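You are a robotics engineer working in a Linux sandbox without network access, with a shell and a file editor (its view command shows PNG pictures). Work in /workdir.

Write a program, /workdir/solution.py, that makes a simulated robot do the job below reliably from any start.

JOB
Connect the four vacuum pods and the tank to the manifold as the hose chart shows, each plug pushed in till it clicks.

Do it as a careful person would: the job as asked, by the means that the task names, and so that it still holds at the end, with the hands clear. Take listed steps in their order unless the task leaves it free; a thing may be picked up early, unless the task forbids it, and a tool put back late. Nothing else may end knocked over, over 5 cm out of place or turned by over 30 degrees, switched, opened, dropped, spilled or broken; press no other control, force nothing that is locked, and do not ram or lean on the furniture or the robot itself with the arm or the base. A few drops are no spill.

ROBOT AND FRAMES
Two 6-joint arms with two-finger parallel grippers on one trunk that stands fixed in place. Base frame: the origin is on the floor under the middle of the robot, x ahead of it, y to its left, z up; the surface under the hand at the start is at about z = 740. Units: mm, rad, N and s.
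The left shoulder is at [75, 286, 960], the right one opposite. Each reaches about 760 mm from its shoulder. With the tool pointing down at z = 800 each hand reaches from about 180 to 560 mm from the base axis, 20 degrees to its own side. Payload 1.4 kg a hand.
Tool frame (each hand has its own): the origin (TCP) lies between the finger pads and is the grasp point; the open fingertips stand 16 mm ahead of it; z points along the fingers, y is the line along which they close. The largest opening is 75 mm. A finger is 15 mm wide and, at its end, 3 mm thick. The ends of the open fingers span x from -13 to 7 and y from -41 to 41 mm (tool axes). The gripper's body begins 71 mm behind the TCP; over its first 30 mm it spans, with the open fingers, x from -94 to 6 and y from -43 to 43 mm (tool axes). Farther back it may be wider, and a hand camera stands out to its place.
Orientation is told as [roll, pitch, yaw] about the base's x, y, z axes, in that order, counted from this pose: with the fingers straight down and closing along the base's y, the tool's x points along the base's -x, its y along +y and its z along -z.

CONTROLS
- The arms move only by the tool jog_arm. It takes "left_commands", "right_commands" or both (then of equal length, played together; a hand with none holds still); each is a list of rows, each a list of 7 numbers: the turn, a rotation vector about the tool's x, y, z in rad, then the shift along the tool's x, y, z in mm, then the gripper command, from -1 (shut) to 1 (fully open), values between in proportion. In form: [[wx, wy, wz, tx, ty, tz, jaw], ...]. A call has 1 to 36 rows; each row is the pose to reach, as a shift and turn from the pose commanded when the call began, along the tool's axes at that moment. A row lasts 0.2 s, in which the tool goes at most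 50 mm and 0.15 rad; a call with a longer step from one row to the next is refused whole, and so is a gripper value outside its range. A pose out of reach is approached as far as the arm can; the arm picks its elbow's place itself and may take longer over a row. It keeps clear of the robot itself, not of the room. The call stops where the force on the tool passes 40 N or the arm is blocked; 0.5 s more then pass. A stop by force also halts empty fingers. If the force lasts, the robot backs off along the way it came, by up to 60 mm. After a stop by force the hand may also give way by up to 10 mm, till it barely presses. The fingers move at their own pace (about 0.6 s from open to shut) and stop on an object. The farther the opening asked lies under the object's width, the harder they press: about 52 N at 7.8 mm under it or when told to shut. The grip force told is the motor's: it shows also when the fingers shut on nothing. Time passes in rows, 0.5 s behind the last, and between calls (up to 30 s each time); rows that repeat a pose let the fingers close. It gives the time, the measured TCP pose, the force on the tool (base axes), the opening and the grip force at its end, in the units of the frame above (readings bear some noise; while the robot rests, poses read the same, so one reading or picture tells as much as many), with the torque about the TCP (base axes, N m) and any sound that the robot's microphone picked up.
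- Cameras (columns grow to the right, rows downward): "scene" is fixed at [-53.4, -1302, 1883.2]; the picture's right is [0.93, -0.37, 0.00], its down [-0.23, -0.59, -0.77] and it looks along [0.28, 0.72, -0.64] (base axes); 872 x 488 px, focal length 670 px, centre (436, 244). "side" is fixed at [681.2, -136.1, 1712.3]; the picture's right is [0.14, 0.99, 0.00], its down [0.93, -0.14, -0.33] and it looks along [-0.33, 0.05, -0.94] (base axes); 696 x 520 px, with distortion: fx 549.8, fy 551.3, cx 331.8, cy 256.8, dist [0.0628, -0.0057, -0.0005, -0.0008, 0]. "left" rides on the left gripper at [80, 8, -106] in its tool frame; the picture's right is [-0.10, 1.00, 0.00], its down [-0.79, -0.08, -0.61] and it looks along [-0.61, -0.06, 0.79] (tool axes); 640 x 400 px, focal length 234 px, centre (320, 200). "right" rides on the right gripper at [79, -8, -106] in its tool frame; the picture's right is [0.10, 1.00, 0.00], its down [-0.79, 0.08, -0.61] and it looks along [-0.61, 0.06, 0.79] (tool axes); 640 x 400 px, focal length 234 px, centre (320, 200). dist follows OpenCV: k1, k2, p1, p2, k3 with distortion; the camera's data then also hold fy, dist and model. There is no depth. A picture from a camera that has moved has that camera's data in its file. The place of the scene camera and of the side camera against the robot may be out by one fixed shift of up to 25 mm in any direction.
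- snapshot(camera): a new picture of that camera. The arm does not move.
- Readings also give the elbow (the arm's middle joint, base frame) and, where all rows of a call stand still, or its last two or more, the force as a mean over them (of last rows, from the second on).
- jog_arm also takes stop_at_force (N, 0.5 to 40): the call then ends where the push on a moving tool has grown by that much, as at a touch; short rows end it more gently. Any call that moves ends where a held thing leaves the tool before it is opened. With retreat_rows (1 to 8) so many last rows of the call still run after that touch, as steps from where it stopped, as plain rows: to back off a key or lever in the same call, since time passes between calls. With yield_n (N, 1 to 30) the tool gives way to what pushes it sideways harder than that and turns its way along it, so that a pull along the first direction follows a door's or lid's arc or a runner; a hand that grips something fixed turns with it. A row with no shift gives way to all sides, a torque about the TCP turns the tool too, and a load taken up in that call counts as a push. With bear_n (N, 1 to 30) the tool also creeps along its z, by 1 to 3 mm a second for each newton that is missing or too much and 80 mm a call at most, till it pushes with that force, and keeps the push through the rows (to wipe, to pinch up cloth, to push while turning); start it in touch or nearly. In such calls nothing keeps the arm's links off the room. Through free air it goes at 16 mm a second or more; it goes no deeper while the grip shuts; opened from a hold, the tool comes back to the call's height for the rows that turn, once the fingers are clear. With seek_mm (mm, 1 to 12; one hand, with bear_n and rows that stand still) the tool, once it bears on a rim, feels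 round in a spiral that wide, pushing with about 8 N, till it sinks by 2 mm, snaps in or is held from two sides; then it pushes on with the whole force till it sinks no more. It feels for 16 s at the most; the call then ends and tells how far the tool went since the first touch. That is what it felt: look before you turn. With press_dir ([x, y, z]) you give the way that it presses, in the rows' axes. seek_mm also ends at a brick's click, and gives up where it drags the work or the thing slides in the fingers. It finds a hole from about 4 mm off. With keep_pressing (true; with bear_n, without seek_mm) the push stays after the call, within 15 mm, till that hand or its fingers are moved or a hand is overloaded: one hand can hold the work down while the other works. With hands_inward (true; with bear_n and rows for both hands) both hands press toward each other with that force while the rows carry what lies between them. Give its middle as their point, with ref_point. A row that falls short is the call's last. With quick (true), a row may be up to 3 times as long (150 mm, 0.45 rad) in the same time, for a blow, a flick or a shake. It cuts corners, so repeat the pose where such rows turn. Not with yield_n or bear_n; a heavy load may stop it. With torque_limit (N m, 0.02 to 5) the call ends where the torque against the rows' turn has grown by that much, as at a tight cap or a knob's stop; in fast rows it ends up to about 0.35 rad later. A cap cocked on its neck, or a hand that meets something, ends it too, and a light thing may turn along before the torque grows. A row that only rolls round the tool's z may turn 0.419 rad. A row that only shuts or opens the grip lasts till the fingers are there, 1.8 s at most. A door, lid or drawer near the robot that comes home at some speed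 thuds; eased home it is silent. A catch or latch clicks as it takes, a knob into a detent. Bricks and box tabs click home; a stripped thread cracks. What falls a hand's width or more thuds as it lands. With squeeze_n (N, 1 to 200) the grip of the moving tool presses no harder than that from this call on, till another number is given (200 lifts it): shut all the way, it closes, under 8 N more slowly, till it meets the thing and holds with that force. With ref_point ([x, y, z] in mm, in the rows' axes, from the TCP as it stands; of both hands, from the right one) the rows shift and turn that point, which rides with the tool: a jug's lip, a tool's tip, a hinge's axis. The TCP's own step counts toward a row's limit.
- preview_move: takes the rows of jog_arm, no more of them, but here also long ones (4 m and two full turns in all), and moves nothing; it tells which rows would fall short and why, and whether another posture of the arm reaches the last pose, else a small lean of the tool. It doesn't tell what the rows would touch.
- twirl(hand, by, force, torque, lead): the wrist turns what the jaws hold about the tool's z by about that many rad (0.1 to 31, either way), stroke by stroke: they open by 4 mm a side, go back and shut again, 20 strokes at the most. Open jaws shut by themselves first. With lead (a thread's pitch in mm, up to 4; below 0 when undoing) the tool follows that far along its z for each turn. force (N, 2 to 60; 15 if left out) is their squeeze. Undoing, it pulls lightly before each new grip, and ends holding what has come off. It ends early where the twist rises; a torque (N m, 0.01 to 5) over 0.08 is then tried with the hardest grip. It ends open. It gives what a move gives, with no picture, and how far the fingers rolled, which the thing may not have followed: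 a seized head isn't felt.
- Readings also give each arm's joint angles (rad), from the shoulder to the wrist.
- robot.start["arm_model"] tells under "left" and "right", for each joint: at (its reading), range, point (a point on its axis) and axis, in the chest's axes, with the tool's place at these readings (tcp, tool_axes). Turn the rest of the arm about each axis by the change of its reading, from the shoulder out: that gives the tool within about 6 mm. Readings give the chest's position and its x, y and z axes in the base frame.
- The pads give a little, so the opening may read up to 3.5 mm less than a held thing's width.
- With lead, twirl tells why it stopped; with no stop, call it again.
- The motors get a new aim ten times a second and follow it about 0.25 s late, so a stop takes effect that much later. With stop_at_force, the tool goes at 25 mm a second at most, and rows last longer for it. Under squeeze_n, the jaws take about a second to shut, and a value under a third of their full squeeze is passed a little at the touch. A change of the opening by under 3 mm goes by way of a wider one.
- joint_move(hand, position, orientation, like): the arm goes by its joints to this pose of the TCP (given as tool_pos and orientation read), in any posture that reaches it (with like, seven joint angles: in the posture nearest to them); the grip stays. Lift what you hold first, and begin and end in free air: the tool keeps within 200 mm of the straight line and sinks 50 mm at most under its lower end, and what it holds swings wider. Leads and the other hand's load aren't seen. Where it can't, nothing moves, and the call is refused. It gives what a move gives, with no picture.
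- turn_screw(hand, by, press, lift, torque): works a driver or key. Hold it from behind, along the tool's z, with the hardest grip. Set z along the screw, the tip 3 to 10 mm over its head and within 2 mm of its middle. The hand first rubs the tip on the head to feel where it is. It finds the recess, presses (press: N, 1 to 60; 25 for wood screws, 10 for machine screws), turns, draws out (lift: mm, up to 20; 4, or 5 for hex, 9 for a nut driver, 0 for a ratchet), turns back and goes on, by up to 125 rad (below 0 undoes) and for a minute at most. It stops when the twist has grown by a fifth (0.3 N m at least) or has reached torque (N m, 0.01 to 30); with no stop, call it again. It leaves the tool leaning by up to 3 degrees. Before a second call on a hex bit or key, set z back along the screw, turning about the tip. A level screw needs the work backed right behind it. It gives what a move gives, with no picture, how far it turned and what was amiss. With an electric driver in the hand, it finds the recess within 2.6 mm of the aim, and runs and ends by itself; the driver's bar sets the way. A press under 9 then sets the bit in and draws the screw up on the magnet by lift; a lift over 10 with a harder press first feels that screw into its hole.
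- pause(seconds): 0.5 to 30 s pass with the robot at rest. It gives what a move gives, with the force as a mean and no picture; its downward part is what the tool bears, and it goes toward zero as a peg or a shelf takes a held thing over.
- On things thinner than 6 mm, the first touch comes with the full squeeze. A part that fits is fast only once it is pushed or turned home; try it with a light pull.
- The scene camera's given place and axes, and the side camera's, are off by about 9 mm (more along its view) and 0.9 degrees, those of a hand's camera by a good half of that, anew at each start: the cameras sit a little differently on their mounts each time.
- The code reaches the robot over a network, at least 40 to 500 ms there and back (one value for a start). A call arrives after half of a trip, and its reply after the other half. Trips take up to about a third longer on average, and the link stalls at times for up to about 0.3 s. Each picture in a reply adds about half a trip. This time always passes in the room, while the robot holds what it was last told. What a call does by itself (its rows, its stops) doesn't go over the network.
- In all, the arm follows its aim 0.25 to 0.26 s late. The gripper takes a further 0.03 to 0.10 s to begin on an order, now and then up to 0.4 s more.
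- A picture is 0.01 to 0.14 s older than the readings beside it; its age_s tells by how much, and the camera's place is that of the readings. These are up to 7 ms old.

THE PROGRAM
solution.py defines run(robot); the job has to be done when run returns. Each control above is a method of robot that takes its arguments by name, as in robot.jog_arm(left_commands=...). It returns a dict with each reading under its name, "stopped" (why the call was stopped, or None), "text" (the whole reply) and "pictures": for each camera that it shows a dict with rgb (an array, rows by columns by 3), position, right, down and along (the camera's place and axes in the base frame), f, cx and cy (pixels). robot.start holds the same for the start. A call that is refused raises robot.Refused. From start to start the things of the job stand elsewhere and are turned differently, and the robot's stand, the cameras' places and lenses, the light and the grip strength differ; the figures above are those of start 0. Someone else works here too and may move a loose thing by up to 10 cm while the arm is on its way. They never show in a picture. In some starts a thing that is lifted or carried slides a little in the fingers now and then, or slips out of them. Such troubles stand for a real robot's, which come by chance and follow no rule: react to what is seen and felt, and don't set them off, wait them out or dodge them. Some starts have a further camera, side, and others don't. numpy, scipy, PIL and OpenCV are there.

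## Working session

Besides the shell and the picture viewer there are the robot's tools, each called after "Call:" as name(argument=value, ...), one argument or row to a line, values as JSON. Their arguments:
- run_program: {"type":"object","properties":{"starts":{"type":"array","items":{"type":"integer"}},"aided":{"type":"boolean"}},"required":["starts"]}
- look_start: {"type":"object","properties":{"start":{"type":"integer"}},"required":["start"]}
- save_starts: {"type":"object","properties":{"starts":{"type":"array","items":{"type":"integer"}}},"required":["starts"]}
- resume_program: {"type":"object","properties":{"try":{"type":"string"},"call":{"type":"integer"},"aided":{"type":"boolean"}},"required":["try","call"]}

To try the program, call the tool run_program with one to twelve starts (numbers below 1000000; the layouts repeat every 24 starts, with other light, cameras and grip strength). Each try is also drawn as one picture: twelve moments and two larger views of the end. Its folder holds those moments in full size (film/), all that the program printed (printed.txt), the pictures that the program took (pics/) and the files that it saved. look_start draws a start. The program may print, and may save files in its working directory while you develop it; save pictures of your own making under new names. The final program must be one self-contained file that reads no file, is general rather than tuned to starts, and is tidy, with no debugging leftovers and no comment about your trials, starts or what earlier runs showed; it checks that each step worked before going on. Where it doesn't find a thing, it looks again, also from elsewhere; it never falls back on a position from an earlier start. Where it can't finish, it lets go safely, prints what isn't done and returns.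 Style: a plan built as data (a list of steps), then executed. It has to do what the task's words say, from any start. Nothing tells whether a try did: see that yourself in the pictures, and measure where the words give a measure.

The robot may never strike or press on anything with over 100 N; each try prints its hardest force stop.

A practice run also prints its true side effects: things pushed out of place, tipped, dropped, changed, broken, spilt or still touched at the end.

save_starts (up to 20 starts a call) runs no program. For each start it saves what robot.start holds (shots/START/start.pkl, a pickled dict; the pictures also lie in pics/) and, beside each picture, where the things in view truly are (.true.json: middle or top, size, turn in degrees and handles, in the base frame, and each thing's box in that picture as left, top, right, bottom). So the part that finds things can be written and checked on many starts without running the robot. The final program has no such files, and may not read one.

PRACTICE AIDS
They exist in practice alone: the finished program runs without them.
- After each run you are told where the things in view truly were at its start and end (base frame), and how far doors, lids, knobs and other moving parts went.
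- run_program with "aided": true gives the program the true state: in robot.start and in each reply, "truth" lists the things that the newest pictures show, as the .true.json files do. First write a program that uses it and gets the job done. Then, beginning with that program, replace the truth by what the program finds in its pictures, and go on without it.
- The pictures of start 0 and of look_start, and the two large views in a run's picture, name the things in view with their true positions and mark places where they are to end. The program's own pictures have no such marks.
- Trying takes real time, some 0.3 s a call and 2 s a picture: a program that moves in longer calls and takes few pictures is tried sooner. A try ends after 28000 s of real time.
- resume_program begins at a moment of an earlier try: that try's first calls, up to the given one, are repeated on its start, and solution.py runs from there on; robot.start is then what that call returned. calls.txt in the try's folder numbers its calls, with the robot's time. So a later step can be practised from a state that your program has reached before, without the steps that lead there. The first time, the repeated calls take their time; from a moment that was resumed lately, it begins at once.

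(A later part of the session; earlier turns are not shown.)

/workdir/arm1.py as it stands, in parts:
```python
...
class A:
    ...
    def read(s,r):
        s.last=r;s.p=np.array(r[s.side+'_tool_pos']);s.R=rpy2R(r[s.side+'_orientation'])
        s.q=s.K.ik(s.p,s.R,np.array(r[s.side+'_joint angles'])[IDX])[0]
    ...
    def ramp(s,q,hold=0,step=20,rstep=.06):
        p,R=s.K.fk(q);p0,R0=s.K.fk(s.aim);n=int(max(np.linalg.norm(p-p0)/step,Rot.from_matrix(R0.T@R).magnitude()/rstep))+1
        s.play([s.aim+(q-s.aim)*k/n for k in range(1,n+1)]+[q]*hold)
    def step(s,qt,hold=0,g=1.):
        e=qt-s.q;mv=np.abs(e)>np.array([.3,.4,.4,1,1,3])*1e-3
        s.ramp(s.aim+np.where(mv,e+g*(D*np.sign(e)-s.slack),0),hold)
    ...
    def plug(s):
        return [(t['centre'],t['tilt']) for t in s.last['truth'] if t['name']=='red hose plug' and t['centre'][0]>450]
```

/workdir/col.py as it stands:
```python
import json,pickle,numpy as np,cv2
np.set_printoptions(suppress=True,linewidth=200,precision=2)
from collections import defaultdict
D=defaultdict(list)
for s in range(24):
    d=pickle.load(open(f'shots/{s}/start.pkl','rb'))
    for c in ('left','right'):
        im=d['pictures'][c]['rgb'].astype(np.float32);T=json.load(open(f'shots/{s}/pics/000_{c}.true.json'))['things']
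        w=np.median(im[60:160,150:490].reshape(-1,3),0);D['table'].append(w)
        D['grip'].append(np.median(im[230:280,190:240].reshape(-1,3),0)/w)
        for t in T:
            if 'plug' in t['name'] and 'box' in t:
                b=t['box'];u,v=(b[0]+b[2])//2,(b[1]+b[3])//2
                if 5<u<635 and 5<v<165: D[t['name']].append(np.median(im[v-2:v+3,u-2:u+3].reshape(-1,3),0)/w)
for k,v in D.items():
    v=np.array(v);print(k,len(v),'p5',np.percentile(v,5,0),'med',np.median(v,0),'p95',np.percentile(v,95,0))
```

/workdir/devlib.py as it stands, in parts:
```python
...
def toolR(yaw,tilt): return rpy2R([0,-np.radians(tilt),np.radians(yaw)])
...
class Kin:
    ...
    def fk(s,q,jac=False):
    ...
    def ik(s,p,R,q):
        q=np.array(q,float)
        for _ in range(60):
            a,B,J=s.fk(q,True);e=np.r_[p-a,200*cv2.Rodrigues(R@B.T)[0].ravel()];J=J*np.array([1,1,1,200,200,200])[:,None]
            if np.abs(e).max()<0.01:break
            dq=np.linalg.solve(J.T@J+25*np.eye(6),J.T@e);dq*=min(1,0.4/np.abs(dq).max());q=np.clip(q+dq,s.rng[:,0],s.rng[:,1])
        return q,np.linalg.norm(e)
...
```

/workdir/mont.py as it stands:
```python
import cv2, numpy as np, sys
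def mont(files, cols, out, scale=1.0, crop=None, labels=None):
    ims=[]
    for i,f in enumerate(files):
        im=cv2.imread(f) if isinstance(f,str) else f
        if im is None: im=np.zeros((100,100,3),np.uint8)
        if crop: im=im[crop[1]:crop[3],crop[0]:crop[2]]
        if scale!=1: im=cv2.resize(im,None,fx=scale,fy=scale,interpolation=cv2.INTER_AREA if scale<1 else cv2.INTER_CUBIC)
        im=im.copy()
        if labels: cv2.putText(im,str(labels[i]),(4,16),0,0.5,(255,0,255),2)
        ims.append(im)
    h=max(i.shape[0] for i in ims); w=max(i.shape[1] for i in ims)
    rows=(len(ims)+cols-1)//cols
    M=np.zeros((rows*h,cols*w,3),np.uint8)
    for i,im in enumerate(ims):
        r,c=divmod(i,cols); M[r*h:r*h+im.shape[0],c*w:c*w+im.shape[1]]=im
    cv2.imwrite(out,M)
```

```bash
cd /workdir && cat kp.py; ls runs/007_start0 runs/008_start0; python3 - <<'E'
from devlib import *
np.set_printoptions(suppress=True,linewidth=200,precision=2)
st=pickle.load(open('/workdir/shots/0/start.pkl','rb'));K=Kin(st,'right')
for q,e,F,M in pickle.load(open('runs/008_start0/L.pkl','rb'))[:8]:
    J=K.fk(q,True)[2];J[:3]/=1000
    print((e*1000).round(0),-J.T@np.r_[F,M],F,M)
print(J)
E
cut -c1-200 runs/007_start0/log.txt | head -24
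```

```text
from devlib import *
np.set_printoptions(suppress=True,linewidth=200,precision=2)
for s in(0,6):
    st,log=pickle.load(open(f'runs/005_start{s}/log.pkl','rb'))
    for sd in('right','left'):
        K=Kin(st,sd);E=[];T=[]
        for l in log:
            if l['side']!=sd: continue
            r=l['read'];q=np.array(r[sd+'_joint angles'])[IDX];q,_=K.ik(np.array(r[sd+'_tool_pos']),rpy2R(r[sd+'_orientation']),q);qc,e=K.ik(*l['cmd'],q)
            J=K.fk(q,True)[2];J[:3]/=1000;T.append(J.T@np.r_[r[sd+'_contact_force'],r[sd+'_wrist_torque']]);E.append(qc-q)
        E=np.array(E);T=np.array(T)
        print(s,sd,[tuple(np.round([*np.polyfit(E[:,j],-T[:,j],1),np.corrcoef(E[:,j],-T[:,j])[0,1]],2).tolist()) for j in range(6)]);print('   |e| mrad',np.median(np.abs(E),0)*1000,'|T|',np.median(np.abs(T),0))
runs/007_start0:
calls.txt
film.png
log.txt
printed.txt
solution.py

runs/008_start0:
L.pkl
calls.txt
film.png
log.txt
printed.txt
solution.py
[  6.  -4. -17.  41.   2.   7.] [ 0.25 -0.34 -2.06 -1.23 -0.12 -0.02] [-6.5, -0.9, 1.8] [0.01, -0.1, -0.06]
[  6.  -6. -15.  28.   3.   7.] [ 0.09 -0.63 -2.76 -1.65 -0.07 -0.  ] [-8.3, -0.7, 1.9] [-0.01, -0.09, -0.04]
[  2.  -7. -18. -73.   2.   2.] [-0.47  0.41 -1.61 -1.26  0.13 -0.11] [-6.5, 0.9, 4.2] [-0.03, 0.15, -0.1]
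[   2.  -12.  -30. -140.    8.    8.] [-0.24 -3.84 -7.77 -4.34  0.04 -0.08] [-18.6, -0.4, -1.2] [-0.03, -0.01, -0.11]
[   2.  -17.  -35. -221.   13.    8.] [-0.61 -5.63 -9.47 -5.11  0.24 -0.06] [-20.5, 0.2, -4.7] [0.0, 0.04, -0.04]
[   4.  -24.  -37. -304.   24.    8.] [-0.78 -5.47 -9.1  -4.94  0.3  -0.11] [-19.6, 0.7, -4.7] [0.0, 0.08, -0.07]
[   2.  -28.  -44. -348.   27.    8.] [ -0.07 -10.82 -14.01  -7.39   0.08   0.01] [-23.6, -1.3, -14.2] [-0.02, 0.73, -0.03]
[   2.  -39.  -59. -433.   36.    6.] [-0.31 -2.49 -1.26 -0.31  0.1  -0.01] [1.4, 0.8, -6.3] [-0.04, 0.08, 0.0]
[[-0.03 -0.17 -0.39 -0.23  0.01 -0.  ]
 [ 0.44 -0.01 -0.03 -0.02 -0.17  0.04]
 [ 0.   -0.42 -0.28 -0.09  0.   -0.  ]
 [ 0.   -0.07 -0.07 -0.07 -0.85  0.53]
 [ 0.    1.    1.    1.   -0.06  0.01]
 [ 1.    0.   -0.   -0.   -0.53 -0.85]]
right go [ 486.  -266.4  784.5] meas [ 487.9 -268.5  781.8] err [ 1.9 -2.1 -2.7] [-0.  -1.1  0.3] F [-7.1, -1.5, 1.6] gap 13.7 stop None t 29.6 rt 2.8 []
      [([495.0, -270.0, 771.0], 92)] {}
right go [ 489.  -266.4  784.5] meas [ 490.6 -268.4  782.1] err [ 1.6 -2.  -2.4] [ 0.1 -1.   0.3] F [-8.2, -1.1, 3.9] gap 13.7 stop None t 30.5 rt 1.9 []
      [([498.0, -269.0, 771.0], 92)] {}
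right go [ 492.  -266.4  784.5] meas [ 491.4 -268.4  781.8] err [-0.6 -2.  -2.7] [ 0.1 -0.4  0.3] F [-9.7, -0.4, 7.8] gap 13.7 stop None t 31.4 rt 1.8 []
      [([498.0, -269.0, 771.0], 91)] {}
right go [ 495.  -266.4  784.5] meas [ 492.  -268.6  781.9] err [-3.  -2.2 -2.6] [-0.1  0.1  0.2] F [-10.4, -0.9, 9.7] gap 13.7 stop None t 32.2 rt 1.7 []
      [([499.0, -269.0, 771.0], 91)] {}
right go [ 498.  -266.4  784.5] meas [ 492.8 -268.2  782. ] err [-5.2 -1.8 -2.5] [-0.1  0.7  0.3] F [-11.4, -0.4, 11.0] gap 13.7 stop None t 33.1 rt 1.8 []
      [([499.0, -269.0, 771.0], 90)] {}
right go [ 501.  -266.4  784.5] meas [ 493.3 -268.7  781.7] err [-7.7 -2.3 -2.8] [-0.2  1.3  0.1] F [-14.5, -0.5, 14.9] gap 13.7 stop None t 34.0 rt 2.1 []
      [([500.0, -269.0, 772.0], 89)] {}
right go [ 504.  -266.4  784.5] meas [ 493.9 -268.7  781.6] err [-10.1  -2.3  -2.9] [-0.2  2.   0.3] F [-14.8, -1.5, 15.7] gap 13.7 stop None t 34.8 rt 1.5 []
      [([500.0, -269.0, 772.0], 89)] {}
right go [ 507.  -266.4  784.5] meas [ 494.3 -269.1  781.7] err [-12.7  -2.7  -2.8] [-0.3  2.6  0.2] F [-16.4, -1.7, 18.7] gap 13.8 stop None t 35.7 rt 1.4 []
      [([500.0, -269.0, 772.0], 89)] {}
right go [ 510.  -266.4  784.5] meas [ 495.8 -269.3  781.4] err [-14.2  -2.9  -3.1] [-0.3  2.9  0.2] F [-16.9, -1.7, 19.1] gap 13.8 stop None t 36.5 rt 1.7 []
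      [([502.0, -269.0, 772.0], 90)] {}
right go [ 513.  -266.4  784.5] meas [ 496.2 -269.   780.4] err [-16.8  -2.6  -4.1] [-0.4  3.5  0.2] F [-17.5, -2.1, 18.9] gap 13.8 stop None t 37.4 rt 1.8 []
      [([502.0, -269.0, 771.0], 92)] {}
right go [ 516.  -266.4  784.5] meas [ 496.6 -269.8  780.1] err [-19.4  -3.4  -4.4] [-0.4  4.2  0.1] F [-18.3, -0.9, 19.3] gap 13.8 stop None t 38.3 rt 1.5 []
      [([502.0, -269.0, 771.0], 92)] {}
right go [ 519.  -266.4  784.5] meas [ 497.1 -269.5  779.3] err [-21.9  -3.1  -5.2] [-0.5  4.9  0.2] F [-18.5, -1.2, 20.1] gap 13.8 stop None t 39.1 rt 2.6 []
      [([502.0, -269.0, 770.0], 93)] {}
```

```bash
cd /workdir && cat > solution.py <<'E'
import sys; sys.path.insert(0,'/workdir')
from arm1 import *
np.set_printoptions(suppress=True,linewidth=200,precision=1)
sys.stdout=open('log.txt','w',1)
C=np.array([4,4,4,85,85,85])*1e-3
def run(robot):
    st=pickle.load(open('/workdir/shots/0/start.pkl','rb'));K=Kin(st,'right')
    r=robot.jog_arm(right_commands=[[0,0,0,0,0,0,-1]])
    robot.start={**robot.start,**r}
    a=A(robot,'right',K);a.aim=K.ik(np.array([478.,-269.4,781.5]),toolR(0,30),a.q)[0]
    robot.snapshot(camera='right')
    R0=a.R;L=[]
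    def show(n):
        L.append((n,a.aim,a.q,a.last['right_contact_force'],a.last['right_wrist_torque'],a.plug()));pickle.dump(L,open('L.pkl','wb'))
        print(n,a.p,np.degrees(Rot.from_matrix(a.R@R0.T).as_rotvec()),a.plug(),((a.aim-a.q)*1000).round(0),a.last['right_contact_force'],a.last.get('heard',''),a.last['t'])
    t=np.array([484,-268.5,781.5])
    a.step(K.ik(t-[5,0,0],R0,a.q)[0],1,.8);show('pos')
    a.step(K.ik(t,R0,a.q)[0],1,.8);show('pos')
    a.step(K.ik(t+[8,0,0],R0,a.q)[0],1,.8);show('touch')
    c=a.aim.copy();J=K.fk(a.q,True)[2][:3]/1000
    for F in(2,4,6,8,10,12,14,16,18,20):
        a.ramp(c+C*(J.T@[F,0,0]),0,25,.1);show(F)
        if a.last.get('heard') or a.last['stopped']: break
    if not a.last.get('heard'): return
    c=c+K.ik(t+[14,0,0],R0,a.q)[0]-K.ik(t+[8,0,0],R0,a.q)[0]
    for F in[(6,0,0),(0,0,0),(0,0,3),(0,0,-3),(0,3,0),(0,-3,0),(0,0,0)]+[(-f,0,0) for f in range(2,22,2)]:
        a.ramp(c+C*(J.T@F),0,25,.1);show(F)
        if a.last.get('heard') or a.last['stopped']: break
E
```

```text
(no output)
```

Call:
resume_program(
  try="006_start0",
  call=22,
  aided=true,
)

```text
start 0: the program ran to its end; ended at 41 s after 15 calls; force stops 0; side effects: vh red plug b is still touched; picture: runs/012_start0/film.png
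truly, at the start (base frame, mm): red hose middle [384.0, -190.0, 746.0]; red hose plug middle [330.0, 63.0, 748.0], turned -66.0 degrees; red hose plug middle [397.0, -451.0, 747.0], turned 107.0 degrees; yellow hose middle [265.0, -76.0, 744.0]; yellow hose plug middle [246.0, 185.0, 747.0], turned 17.0 degrees; yellow hose plug middle [285.0, -337.0, 747.0], turned 152.0 degrees; green hose middle [449.0, -162.0, 746.0]; green hose plug middle [486.0, 97.0, 747.0], turned 95.0 degrees; green hose plug middle [439.0, -422.0, 747.0], turned 82.0 degrees; blue hose middle [414.0, -31.0, 744.0]; blue hose plug middle [370.0, 227.0, 747.0], turned 100.0 degrees; blue hose plug middle [489.0, -280.0, 747.0], turned 139.0 degrees; black hose middle [387.0, 11.0, 746.0]; black hose plug middle [474.0, 256.0, 747.0], turned 45.0 degrees; black hose plug middle [330.0, -241.0, 747.0], turned 156.0 degrees; hose chart middle [765.0, -195.0, 873.0], turned -85.0 degrees
truly, at the end (base frame, mm): red hose middle [358.0, -104.0, 751.0]; red hose plug middle [351.0, 143.0, 747.0], turned 9.0 degrees; red hose plug middle [505.0, -269.0, 772.0], turned 170.0 degrees; yellow hose middle [265.0, -76.0, 744.0]; yellow hose plug middle [246.0, 185.0, 747.0], turned 17.0 degrees; yellow hose plug middle [285.0, -337.0, 747.0], turned 152.0 degrees; green hose middle [449.0, -162.0, 746.0]; green hose plug middle [486.0, 97.0, 747.0], turned 95.0 degrees; green hose plug middle [439.0, -422.0, 747.0], turned 82.0 degrees; blue hose middle [414.0, -31.0, 744.0]; blue hose plug middle [370.0, 227.0, 747.0], turned 100.0 degrees; blue hose plug middle [489.0, -280.0, 747.0], turned 139.0 degrees; black hose middle [390.0, 9.0, 746.0]; black hose plug middle [474.0, 257.0, 747.0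], turned 66.0 degrees; black hose plug middle [327.0, -244.0, 747.0], turned 77.0 degrees; hose chart middle [765.0, -195.0, 873.0], turned -85.0 degrees
```

```bash
cd /workdir; cat $(ls -d runs/* | tail -1)/log.txt
```

```text
pos [ 483.  -267.7  782.9] [-0.1 -0.8  0.3] [([490.0, -269.0, 772.0], 91)] [  2.   1. -31.  66.   3.  35.] [-5.7, -1.3, 1.9]  29.7
pos [ 482.5 -268.3  779.2] [0.  0.2 0.4] [([489.0, -269.0, 768.0], 90)] [  1.   1. -36.  70.  -5.  40.] [-7.3, -0.7, 1.6]  30.7
touch [ 491.2 -268.3  781.8] [-0.1  0.3  0.2] [([498.0, -268.0, 771.0], 90)] [ -0.   2. -33.  62.   6.  43.] [-3.6, -0.1, 2.0]  31.8
2 [ 492.3 -268.7  783.2] [-0.3 -0.   0.1] [([499.0, -269.0, 772.0], 91)] [ -1.   3. -36.  25.   4.  42.] [-0.1, 0.4, 4.0]  32.7
4 [ 493.8 -269.2  783.9] [-0.3 -0.2 -0.1] [([500.0, -269.0, 772.0], 91)] [ -0.   1. -36. -12.   4.  41.] [-12.1, -0.9, 0.7]  33.5
6 [ 494.4 -268.2  784. ] [-0.3 -0.4 -0.2] [([500.0, -269.0, 772.0], 91)] [ -3.  -1. -39. -48.   4.  38.] [-5.1, -0.2, 2.2]  34.4
8 [ 495.3 -268.3  784.6] [-0.2 -0.6 -0.2] [([500.0, -269.0, 772.0], 91)] [ -2.  -2. -43. -83.   8.  38.] [-10.9, -0.9, -0.4]  35.3
10 [ 496.7 -268.8  785.2] [-0.2 -0.8 -0.2] [([501.0, -269.0, 772.0], 91)] [  -1.   -4.  -42. -122.   10.   38.] [-10.7, 0.6, -1.7]  36.1
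12 [ 498.  -268.2  785.1] [-0.2 -1.2 -0.2] [([502.0, -269.0, 772.0], 91)] [  -2.   -7.  -46. -152.   12.   38.] [-16.7, -2.1, -1.8]  37.0
14 [ 498.9 -268.4  785.8] [-0.2 -1.3 -0.2] [([502.0, -269.0, 772.0], 91)] [  -2.   -8.  -48. -190.   13.   37.] [-14.0, -1.6, -3.8]  37.9
16 [ 500.  -268.7  786.6] [-0.2 -1.6 -0.3] [([502.0, -269.0, 772.0], 91)] [  -2.   -9.  -50. -227.   15.   37.] [-11.3, -1.4, -6.6]  38.7
18 [ 500.7 -267.7  786.9] [-0.2 -1.7 -0.2] [([502.0, -269.0, 772.0], 91)] [  -4.  -11.  -52. -263.   16.   37.] [-18.3, -1.9, -5.6]  39.6
20 [ 502.  -268.6  787.4] [-0.2 -2.  -0.3] [([503.0, -269.0, 772.0], 91)] [  -2.  -13.  -54. -299.   18.   37.] [-20.4, -2.1, -7.0]  40.6
```

```bash
cd /workdir && python3 - <<'E'
s=open('solution.py').read()
s=s.replace("for F in(2,4,6,8,10,12,14,16,18,20):","for F in(4,10,16,20,23,26,29,32):").replace("[F,0,0]),0,25,.1)","[F,0,0]),0,49,.145)")
s=s.replace("[(6,0,0),(0,0,0),","[(16,0,0),(10,0,0),(4,0,0),(0,0,0),").replace("range(2,22,2)","range(4,40,4)").replace("C*(J.T@F),0,25,.1","C*(J.T@F),0,49,.145")
open('solution.py','w').write(s)
E
```

```text
(no output)
```

Call:
resume_program(
  try="006_start0",
  call=22,
  aided=true,
)

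```text
start 0: the program ran to its end; ended at 47 s after 22 calls; force stops 0; side effects: vh red plug b is still touched; picture: runs/013_start0/film.png
truly, at the start (base frame, mm): red hose middle [384.0, -190.0, 746.0]; red hose plug middle [330.0, 63.0, 748.0], turned -66.0 degrees; red hose plug middle [397.0, -451.0, 747.0], turned 107.0 degrees; yellow hose middle [265.0, -76.0, 744.0]; yellow hose plug middle [246.0, 185.0, 747.0], turned 17.0 degrees; yellow hose plug middle [285.0, -337.0, 747.0], turned 152.0 degrees; green hose middle [449.0, -162.0, 746.0]; green hose plug middle [486.0, 97.0, 747.0], turned 95.0 degrees; green hose plug middle [439.0, -422.0, 747.0], turned 82.0 degrees; blue hose middle [414.0, -31.0, 744.0]; blue hose plug middle [370.0, 227.0, 747.0], turned 100.0 degrees; blue hose plug middle [489.0, -280.0, 747.0], turned 139.0 degrees; black hose middle [387.0, 11.0, 746.0]; black hose plug middle [474.0, 256.0, 747.0], turned 45.0 degrees; black hose plug middle [330.0, -241.0, 747.0], turned 156.0 degrees; hose chart middle [765.0, -195.0, 873.0], turned -85.0 degrees
truly, at the end (base frame, mm): red hose middle [338.0, -104.0, 749.0]; red hose plug middle [351.0, 143.0, 747.0], turned 26.0 degrees; red hose plug middle [469.0, -272.0, 763.0], turned 18.0 degrees; yellow hose middle [265.0, -76.0, 744.0]; yellow hose plug middle [246.0, 185.0, 747.0], turned 17.0 degrees; yellow hose plug middle [285.0, -337.0, 747.0], turned 152.0 degrees; green hose middle [448.0, -162.0, 746.0]; green hose plug middle [486.0, 97.0, 747.0], turned 95.0 degrees; green hose plug middle [439.0, -422.0, 747.0], turned 150.0 degrees; blue hose middle [412.0, -29.0, 744.0]; blue hose plug middle [369.0, 229.0, 747.0], turned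 -172.0 degrees; blue hose plug middle [481.0, -281.0, 747.0], turned 75.0 degrees; black hose middle [389.0, 9.0, 746.0]; black hose plug middle [474.0, 257.0, 747.0], turned 61.0 degrees; black hose plug middle [327.0, -244.0, 747.0], turned 96.0 degrees; hose chart middle [765.0, -195.0, 873.0], turned -85.0 degrees
```

```bash
cd /workdir; cat $(ls -d runs/* | tail -1)/log.txt
```

```text
pos [ 482.9 -267.5  782.7] [-0.1 -0.8  0.4] [([490.0, -269.0, 771.0], 91)] [  1.   1. -32.  67.   4.  36.] [-5.6, -1.4, 1.9]  29.6
pos [ 482.7 -268.7  779.9] [-0.2  0.1  0.3] [([490.0, -269.0, 769.0], 90)] [ -0.   3. -37.  72.   5.  41.] [-7.1, -0.9, 1.6]  30.7
touch [ 490.8 -268.9  781. ] [-0.2  0.3  0.1] [([498.0, -268.0, 770.0], 90)] [ -0.   3. -38.  67.   4.  44.] [-5.9, 0.0, 1.3]  31.8
4 [ 492.4 -269.   782.2] [-0.2 -0.  -0. ] [([498.0, -269.0, 770.0], 90)] [ -1.   0. -41.  -9.   7.  43.] [-5.7, -0.3, 1.2]  32.6
10 [ 497.3 -268.8  784.9] [-0.4 -0.9 -0.1] [([501.0, -269.0, 772.0], 91)] [  -3.   -4.  -43. -117.    7.   41.] [-15.7, -1.2, -2.4]  33.5
16 [ 500.2 -268.7  785.8] [-0.3 -1.5 -0.2] [([503.0, -269.0, 771.0], 92)] [  -3.  -10.  -50. -225.   13.   40.] [-21.4, -2.4, -2.3]  34.4
20 [ 504.9 -268.2  787.1] [-0.3 -2.6 -0.2] [([506.0, -269.0, 771.0], 92)] [  -5.  -15.  -55. -282.   13.   39.] [-20.8, -2.6, -9.6] snap 35.2
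(16, 0, 0) [ 504.5 -269.2  786. ] [-0.3 -1.6 -0.3] [([506.0, -269.0, 772.0], 92)] [  -3.   -4.  -60. -218.   12.   40.] [-25.7, -1.7, 0.0]  36.1
(10, 0, 0) [ 502.9 -269.3  784.8] [-0.4 -1.  -0.3] [([506.0, -269.0, 772.0], 91)] [  -2.   -3.  -48. -112.    5.   40.] [-15.7, -1.1, 3.3]  37.0
(4, 0, 0) [ 500.9 -269.   783.3] [-0.4 -0.4 -0.3] [([506.0, -269.0, 772.0], 91)] [ -2.  -1. -36.  -6.  -0.  39.] [-11.0, -0.5, 4.2]  37.9
(0, 0, 0) [ 499.7 -270.2  782.8] [-0.3 -0.2 -0.3] [([506.0, -269.0, 772.0], 91)] [  2.   3. -33.  71.  -1.  40.] [3.5, 1.1, 3.9]  38.7
(0, 0, 3) [ 499.9 -269.5  783.3] [-0.3 -0.3 -0.2] [([506.0, -269.0, 772.0], 91)] [  0.  -1. -35.  49.   0.  41.] [-6.3, -0.7, -0.9]  39.6
(0, 0, -3) [ 499.3 -269.9  782.2] [-0.3  0.2 -0.3] [([506.0, -269.0, 772.0], 91)] [  1.   4. -23.  82.  -2.  40.] [-4.5, -0.6, 6.3]  40.4
(0, 3, 0) [ 499.5 -266.4  783.1] [ 0.   0.1 -0. ] [([506.0, -269.0, 772.0], 91)] [  0.   1. -27.  56. -38.  48.] [-5.0, -2.3, 2.6]  41.3
(0, -3, 0) [ 499.6 -271.4  782.8] [-0.4 -0.1 -0.6] [([506.0, -269.0, 772.0], 91)] [ -2.   3. -30.  72.  37.  28.] [3.7, 2.8, 2.4]  42.2
(0, 0, 0) [ 499.6 -269.8  782.9] [-0.2 -0.1 -0.4] [([506.0, -269.0, 772.0], 91)] [  1.   3. -31.  67.  -0.  38.] [-2.8, -0.3, 1.2]  43.0
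(-4, 0, 0) [ 497.9 -269.   781.9] [-0.3  0.3 -0.3] [([506.0, -269.0, 772.0], 91)] [ -1.   4. -24. 139.  -6.  38.] [6.6, 0.7, 2.9]  43.9
(-8, 0, 0) [ 496.  -269.9  781. ] [-0.2  0.9 -0.3] [([506.0, -269.0, 772.0], 91)] [  2.   6. -17. 206.  -6.  39.] [3.0, 0.6, 3.5]  44.8
(-12, 0, 0) [ 493.4 -269.5  779.9] [-0.2  1.3 -0.4] [([506.0, -269.0, 772.0], 91)] [  1.  10. -15. 281. -11.  37.] [9.1, 0.7, 3.4]  45.6
(-16, 0, 0) [ 464.8 -271.3  771. ] [-0.6  7.9 -0.3] [([477.0, -271.0, 763.0], 86)] [  2.  14. -17. 249. -11.  38.] [-5.0, -0.9, 21.4] pop 46.5
```

```bash
cd /workdir
python3 - <<'E'
import pickle,numpy as np
from mont import *
st,log=pickle.load(open('runs/005_start0/log.pkl','rb'))
for i,l in enumerate(log[:14]): print(i,l['read']['right_tool_pos'],np.degrees(l['read']['right_orientation']).round(0),l['read']['right_finger_gap'])
mont([log[i]['pic']['rgb'][::-1,::-1,::-1].copy() for i in(0,4,6,8,10,13)],2,'v/a.png',labels=[0,4,6,8,10,13])
E
```

```text
0 [298.6, -290.5, 982.1] [ 0.  0. -1.] 75.2
1 [346.2, -420.5, 918.8] [ -0. -14.  -0.] 75.2
2 [378.5, -288.6, 880.9] [  0. -24.   0.] 75.2
3 [397.5, -138.6, 861.7] [  1. -25.   0.] 75.2
4 [438.9, -122.1, 803.1] [ -0. -20.   0.] 75.2
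5 [438.8, -242.9, 799.2] [ -0. -19.  -0.] 75.2
6 [441.9, -391.9, 800.9] [ -0. -21.  -1.] 75.2
7 [441.8, -390.6, 801.3] [  0. -10. -19.] 75.2
8 [402.5, -389.1, 829.3] [  0. -15. -69.] 75.2
9 [360.3, -391.4, 828.6] [ -0. -15.  59.] 75.2
10 [359.9, -237.8, 850.1] [ -0. -11.  90.] 75.2
11 [360.0, -188.8, 850.2] [  0. -10. -60.] 75.2
12 [341.8, -190.7, 899.6] [-0. -1. -1.] 75.2
13 [337.4, -291.5, 898.9] [ -0. -34.  -1.] 75.2
```

View /workdir/v/a.png

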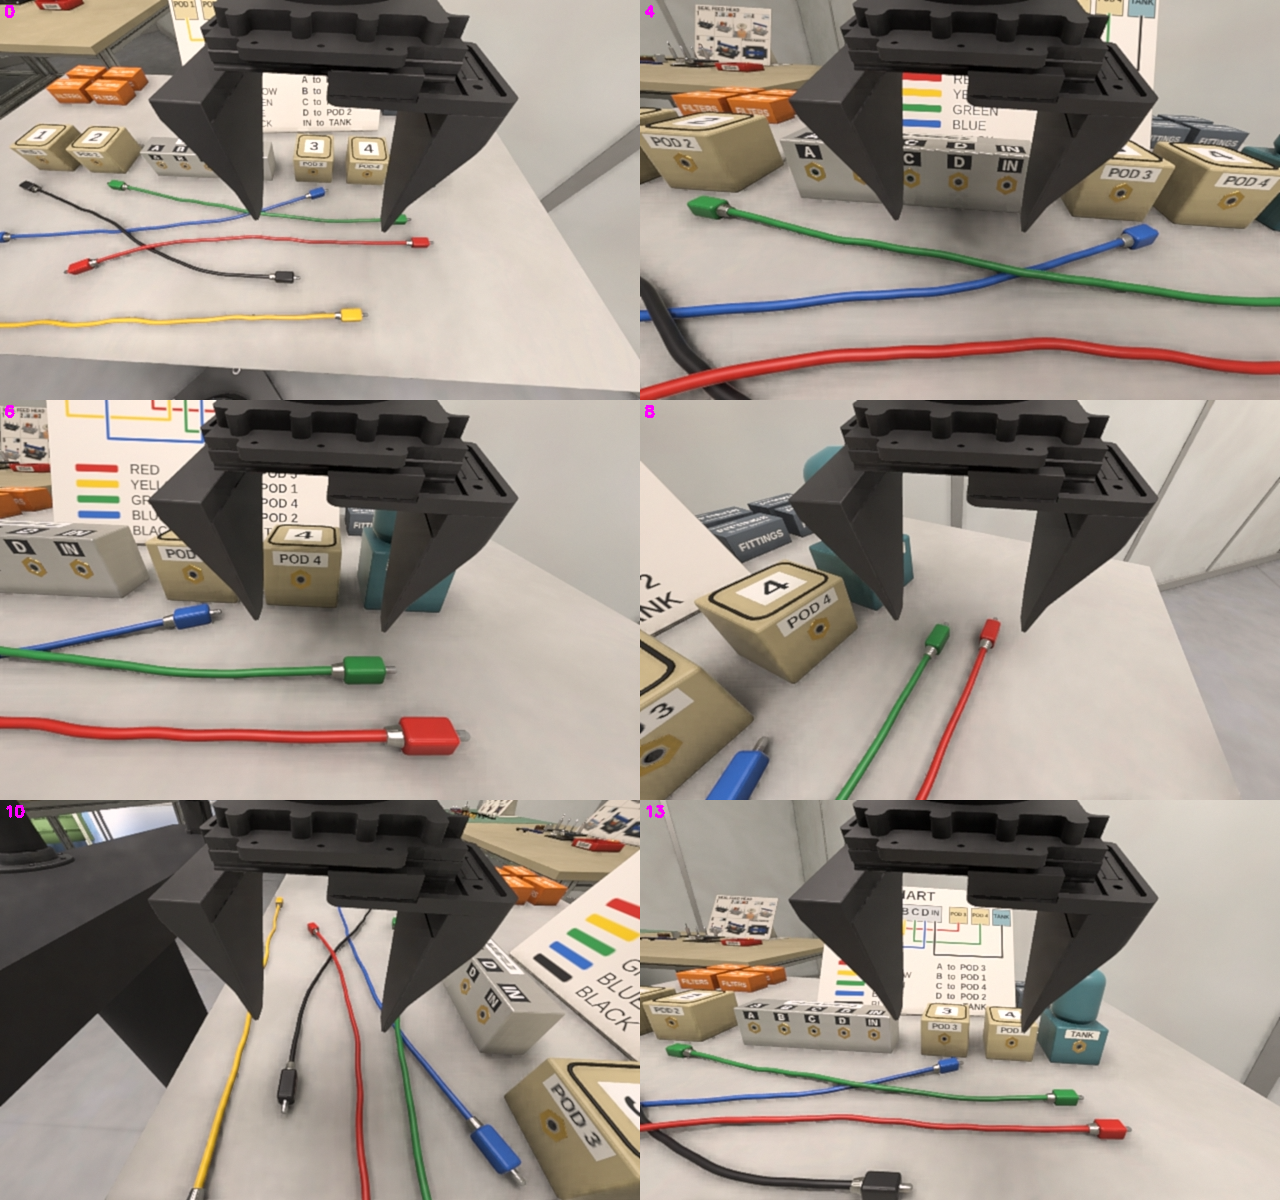

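```bash
cd /workdir && df -h . | tail -1 && mkdir -p old && mv ba*.py ba*.pkl col.py kp.py obs*.pkl pnp.py t?.py old/ && mkdir -p src && cat > src/a_head.py <<'E'
"""Connects the vacuum pods and the tank to the manifold as the hose chart shows.

Units are mm, rad and N, in the robot's base frame unless a name says otherwise.
"""
from collections import namedtuple

import cv2
import numpy as np
from scipy.spatial.transform import Rotation

SIDES = {"right": -1, "left": 1}
UP = np.array([0.0, 0.0, 1.0])
TABLE = 740.0


def unit(v):
    return v / np.linalg.norm(v, axis=-1, keepdims=True)


def turn(vector):
    return cv2.Rodrigues(np.asarray(vector, float))[0]


def turn_of(matrix):
    return cv2.Rodrigues(np.ascontiguousarray(matrix))[0].ravel()


def euler(roll, pitch, yaw):
    return turn([0, 0, yaw]) @ turn([0, pitch, 0]) @ turn([roll, 0, 0])


def wrap(angle):
    return (angle + np.pi) % (2 * np.pi) - np.pi


def heading(yaw):
    return np.array([np.cos(yaw), np.sin(yaw), 0.0])


E
cat > src/b_arm.py <<'E'
# ---------------------------------------------------------------- arms

JOINTS = [0, 1, 3, 4, 5, 6]
FINGERS_DOWN = np.diag([-1.0, 1.0, -1.0])
PLAY = np.array([0.8, 4, 2, 10, 8, 8]) * 1e-3  # dead band of each joint's friction
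GIVE = np.array([4, 4, 4, 85, 85, 85]) * 1e-3  # rad per N m that each joint yields


def tool_axes(yaw, tilt, roll=0.0):
    """Axes of a tool whose fingers lean by `tilt` from straight down toward `yaw`."""
    return euler(roll, -tilt, yaw) @ FINGERS_DOWN


def tool_angles(axes):
    roll, pitch, yaw = Rotation.from_matrix(axes @ FINGERS_DOWN).as_euler("xyz")
    return np.array([yaw, -pitch, roll])


class Chain:
    """Forward and inverse kinematics of one arm."""

    def __init__(self, start, side):
        model = start["arm_model"][side]
        chest, origin = np.array(start["chest axes"]).T, np.array(start["chest position"])
        self.at = np.array(model["at"])[JOINTS]
        self.low, self.high = np.array(model["range"])[JOINTS].T
        self.points = np.array(model["point"])[JOINTS] @ chest.T + origin
        self.axes = unit(np.array(model["axis"])[JOINTS] @ chest.T)
        self.tcp = chest @ model["tcp"] + origin
        self.tool = Rotation.from_matrix(chest @ np.array(model["tool_axes"]).T).as_matrix()

    def solve(self, q):
        """The tool's place, axes and Jacobian at joint angles q."""
        rot, shift, axes, points = np.eye(3), np.zeros(3), [], []
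        for axis, point, angle in zip(self.axes, self.points, q - self.at):
            axes.append(rot @ axis)
            points.append(rot @ point + shift)
            rot = rot @ turn(axis * angle)
            shift = points[-1] - rot @ point
        place, axes = rot @ self.tcp + shift, np.array(axes)
        return place, rot @ self.tool, np.vstack([np.cross(axes, place - points).T, axes.T])

    def pose(self, q):
        return self.solve(q)[:2]

    def angles(self, place, axes, q, margin=0.0):
        """Joint angles near q for a pose, and by how much they miss it."""
        scale = np.repeat([1.0, 200.0], 3)
        for _ in range(30):
            here, here_axes, jacobian = self.solve(q)
            error = scale * np.r_[place - here, turn_of(axes @ here_axes.T)]
            if np.abs(error).max() < 0.01:
                break
            jacobian = jacobian * scale[:, None]
            step = np.linalg.solve(jacobian.T @ jacobian + 25 * np.eye(6), jacobian.T @ error)
            q = np.clip(q + step * min(1, 0.4 / np.abs(step).max()), self.low + margin, self.high - margin)
        return q, np.linalg.norm(error)

    def reaches(self, place, axes):
        """Whether the pose lies well inside the arm's range, elbow up."""
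        wrist = place - 200 * axes[:, 2] - self.points[0]
        swing = np.arctan2(wrist[1], wrist[0])
        guess = np.array([swing, 0.5, 1.8, 0.6, 1.57, np.clip(swing - tool_angles(axes)[0], -2, 2)])
        q, miss = self.angles(place, axes, guess, margin=np.array([0.1, 0.1, 0.3, 0.06, 0.2, 0.1]))
        return miss < 1 and q[0] > -1.75 and q[0] < 1.75


E
cat > rec.py <<'E'
"""dev only: records every call with its reply"""
import pickle,sys,time,cv2,numpy as np
def pack(r):
    r=dict(r);r.pop('text',None)
    r['pictures']={k:{**p,'rgb':cv2.imencode('.webp',p['rgb'],[cv2.IMWRITE_WEBP_QUALITY,101])[1]} for k,p in r.get('pictures',{}).items() if k in('left','right')}
    return r
def unpack(r):
    r=dict(r);r['pictures']={k:{**p,'rgb':cv2.imdecode(p['rgb'],1)} for k,p in r['pictures'].items()};return r
class Rec:
    def __init__(s,robot):
        s.r=robot;s.start=robot.start;s.Refused=robot.Refused;s.f=open('rec.pkl','wb');s.n=0;s.last=robot.start
        pickle.dump(('start',{},pack(robot.start)),s.f);sys.stdout=open('log.txt','w',1)
    def __getattr__(s,name):
        def f(**kw):
            r=getattr(s.r,name)(**kw);s.n+=1;s.last=r;pickle.dump((name,kw,pack(r)),s.f);s.f.flush();return r
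        return f
def load(d):
    out=[];f=open(d+'/rec.pkl','rb')
    while True:
        try: out.append(pickle.load(f))
        except Exception: return out
E
cat > solution.py <<'E'
import sys; sys.path.insert(0,'/workdir')
exec(open('/workdir/src/a_head.py').read()+open('/workdir/src/b_arm.py').read())
from rec import Rec
def run(robot):
    robot=Rec(robot);r=robot.start
    cur={s:np.r_[r[s+'_tool_pos'],tool_angles(euler(*r[s+'_orientation'])@FINGERS_DOWN)] for s in SIDES}
    for x,y,z,yaw,tilt,jaw in[(300,200,980,0,0,1),(400,190,1020,0,57,-1),(320,170,900,0,35,-1),(320,380,900,0,35,-1),(310,380,920,0,0,1),(310,170,920,0,0,1)]:
        T={s:np.array([x,y*g,z,np.radians(yaw)*g,np.radians(tilt),0]) for s,g in SIDES.items()}
        n=int(max(max(np.linalg.norm((T[s]-cur[s])[:3])/45,np.linalg.norm((T[s]-cur[s])[3:])/.14) for s in SIDES))+1;kw={}
        for s in SIDES:
            R0=tool_axes(*cur[s][3:]);rows=[]
            for k in list(range(1,n+1))+[n]:
                v=cur[s]+(T[s]-cur[s])*k/n;rows.append([float(a) for a in(*turn_of(R0.T@tool_axes(*v[3:])),*(R0.T@(v[:3]-cur[s][:3])),jaw)])
            kw[s+'_commands']=rows
        r=robot.jog_arm(**kw);cur=T;print(r['stopped'],r['left_tool_pos'],r['right_tool_pos'],r['t'])
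        for s in SIDES: robot.snapshot(camera=s)
E
python3 - <<'E'
exec(open('/workdir/src/a_head.py').read()+open('/workdir/src/b_arm.py').read())
import pickle,time
np.set_printoptions(suppress=True,linewidth=200,precision=2)
st=pickle.load(open('shots/0/start.pkl','rb'));K=Chain(st,'right')
for x,y,z,yaw,tilt,jaw in[(300,200,980,0,0,1),(400,190,1020,0,57,-1),(320,170,900,0,35,-1),(320,380,900,0,35,-1),(310,380,920,0,0,1),(310,170,920,0,0,1)]:
    t=time.time();a=(np.array([x,-y,z]),tool_axes(0,np.radians(tilt)));print(K.angles(*a,K.at),K.reaches(*a),time.time()-t)
for yaw in(-150,-120,-90,-45,0,45,90,120,150):
    print(yaw,' | '.join(''.join('#' if K.reaches(np.array([x,y,756]),tool_axes(np.radians(yaw),np.radians(35))) else '.' for y in range(-550,551,50)) for x in(190,270,350,430,510)))
E
```

```text
/dev/vda        252G  1.6G   80G   2% /
(array([0.34, 0.11, 1.71, 1.32, 1.57, 0.34]), np.float64(2.3899416228086847e-05)) True 0.004910707473754883
(array([ 0.46, -0.31,  2.21,  0.31,  1.95,  0.26]), np.float64(1.2853137205502126e-05)) True 0.004784584045410156
(array([ 0.57, -0.2 ,  2.39,  0.42,  1.89,  0.49]), np.float64(0.006147572443597387)) True 0.00448155403137207
(array([-0.38, -0.31,  2.48,  0.4 ,  1.36, -0.32]), np.float64(0.00014556838758932104)) True 0.004661083221435547
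(array([-0.27,  0.15,  1.9 ,  1.09,  1.57, -0.27]), np.float64(0.00027656886339927074)) True 0.003801584243774414
(array([0.42, 0.21, 1.83, 1.1 , 1.57, 0.42]), np.float64(0.0002904505231299194)) True 0.0035741329193115234
-150 ##..................... | ....................... | ....................... | ....................... | .......................
-120 ####................... | ####................... | ###.................... | ###.................... | ###....................
-90 #...................... | ######................. | ######................. | #######................ | #######................
-45 #......#............... | ##....#####............ | ##############......... | #############.......... | ############...........
0 ##.......#######....... | ###.....########....... | ################....... | ###############........ | ##############.........
45 ...#......########..... | #####....########...... | #################...... | ################....... | ###############........
90 ..........########..... | .....############...... | .....############...... | ....###########........ | ....#########..........
120 .......##########...... | .......##########...... | ........########....... | ........######......... | ........###............
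150 .........#######....... | ...........####........ | ............##......... | ....................... | .......................
```

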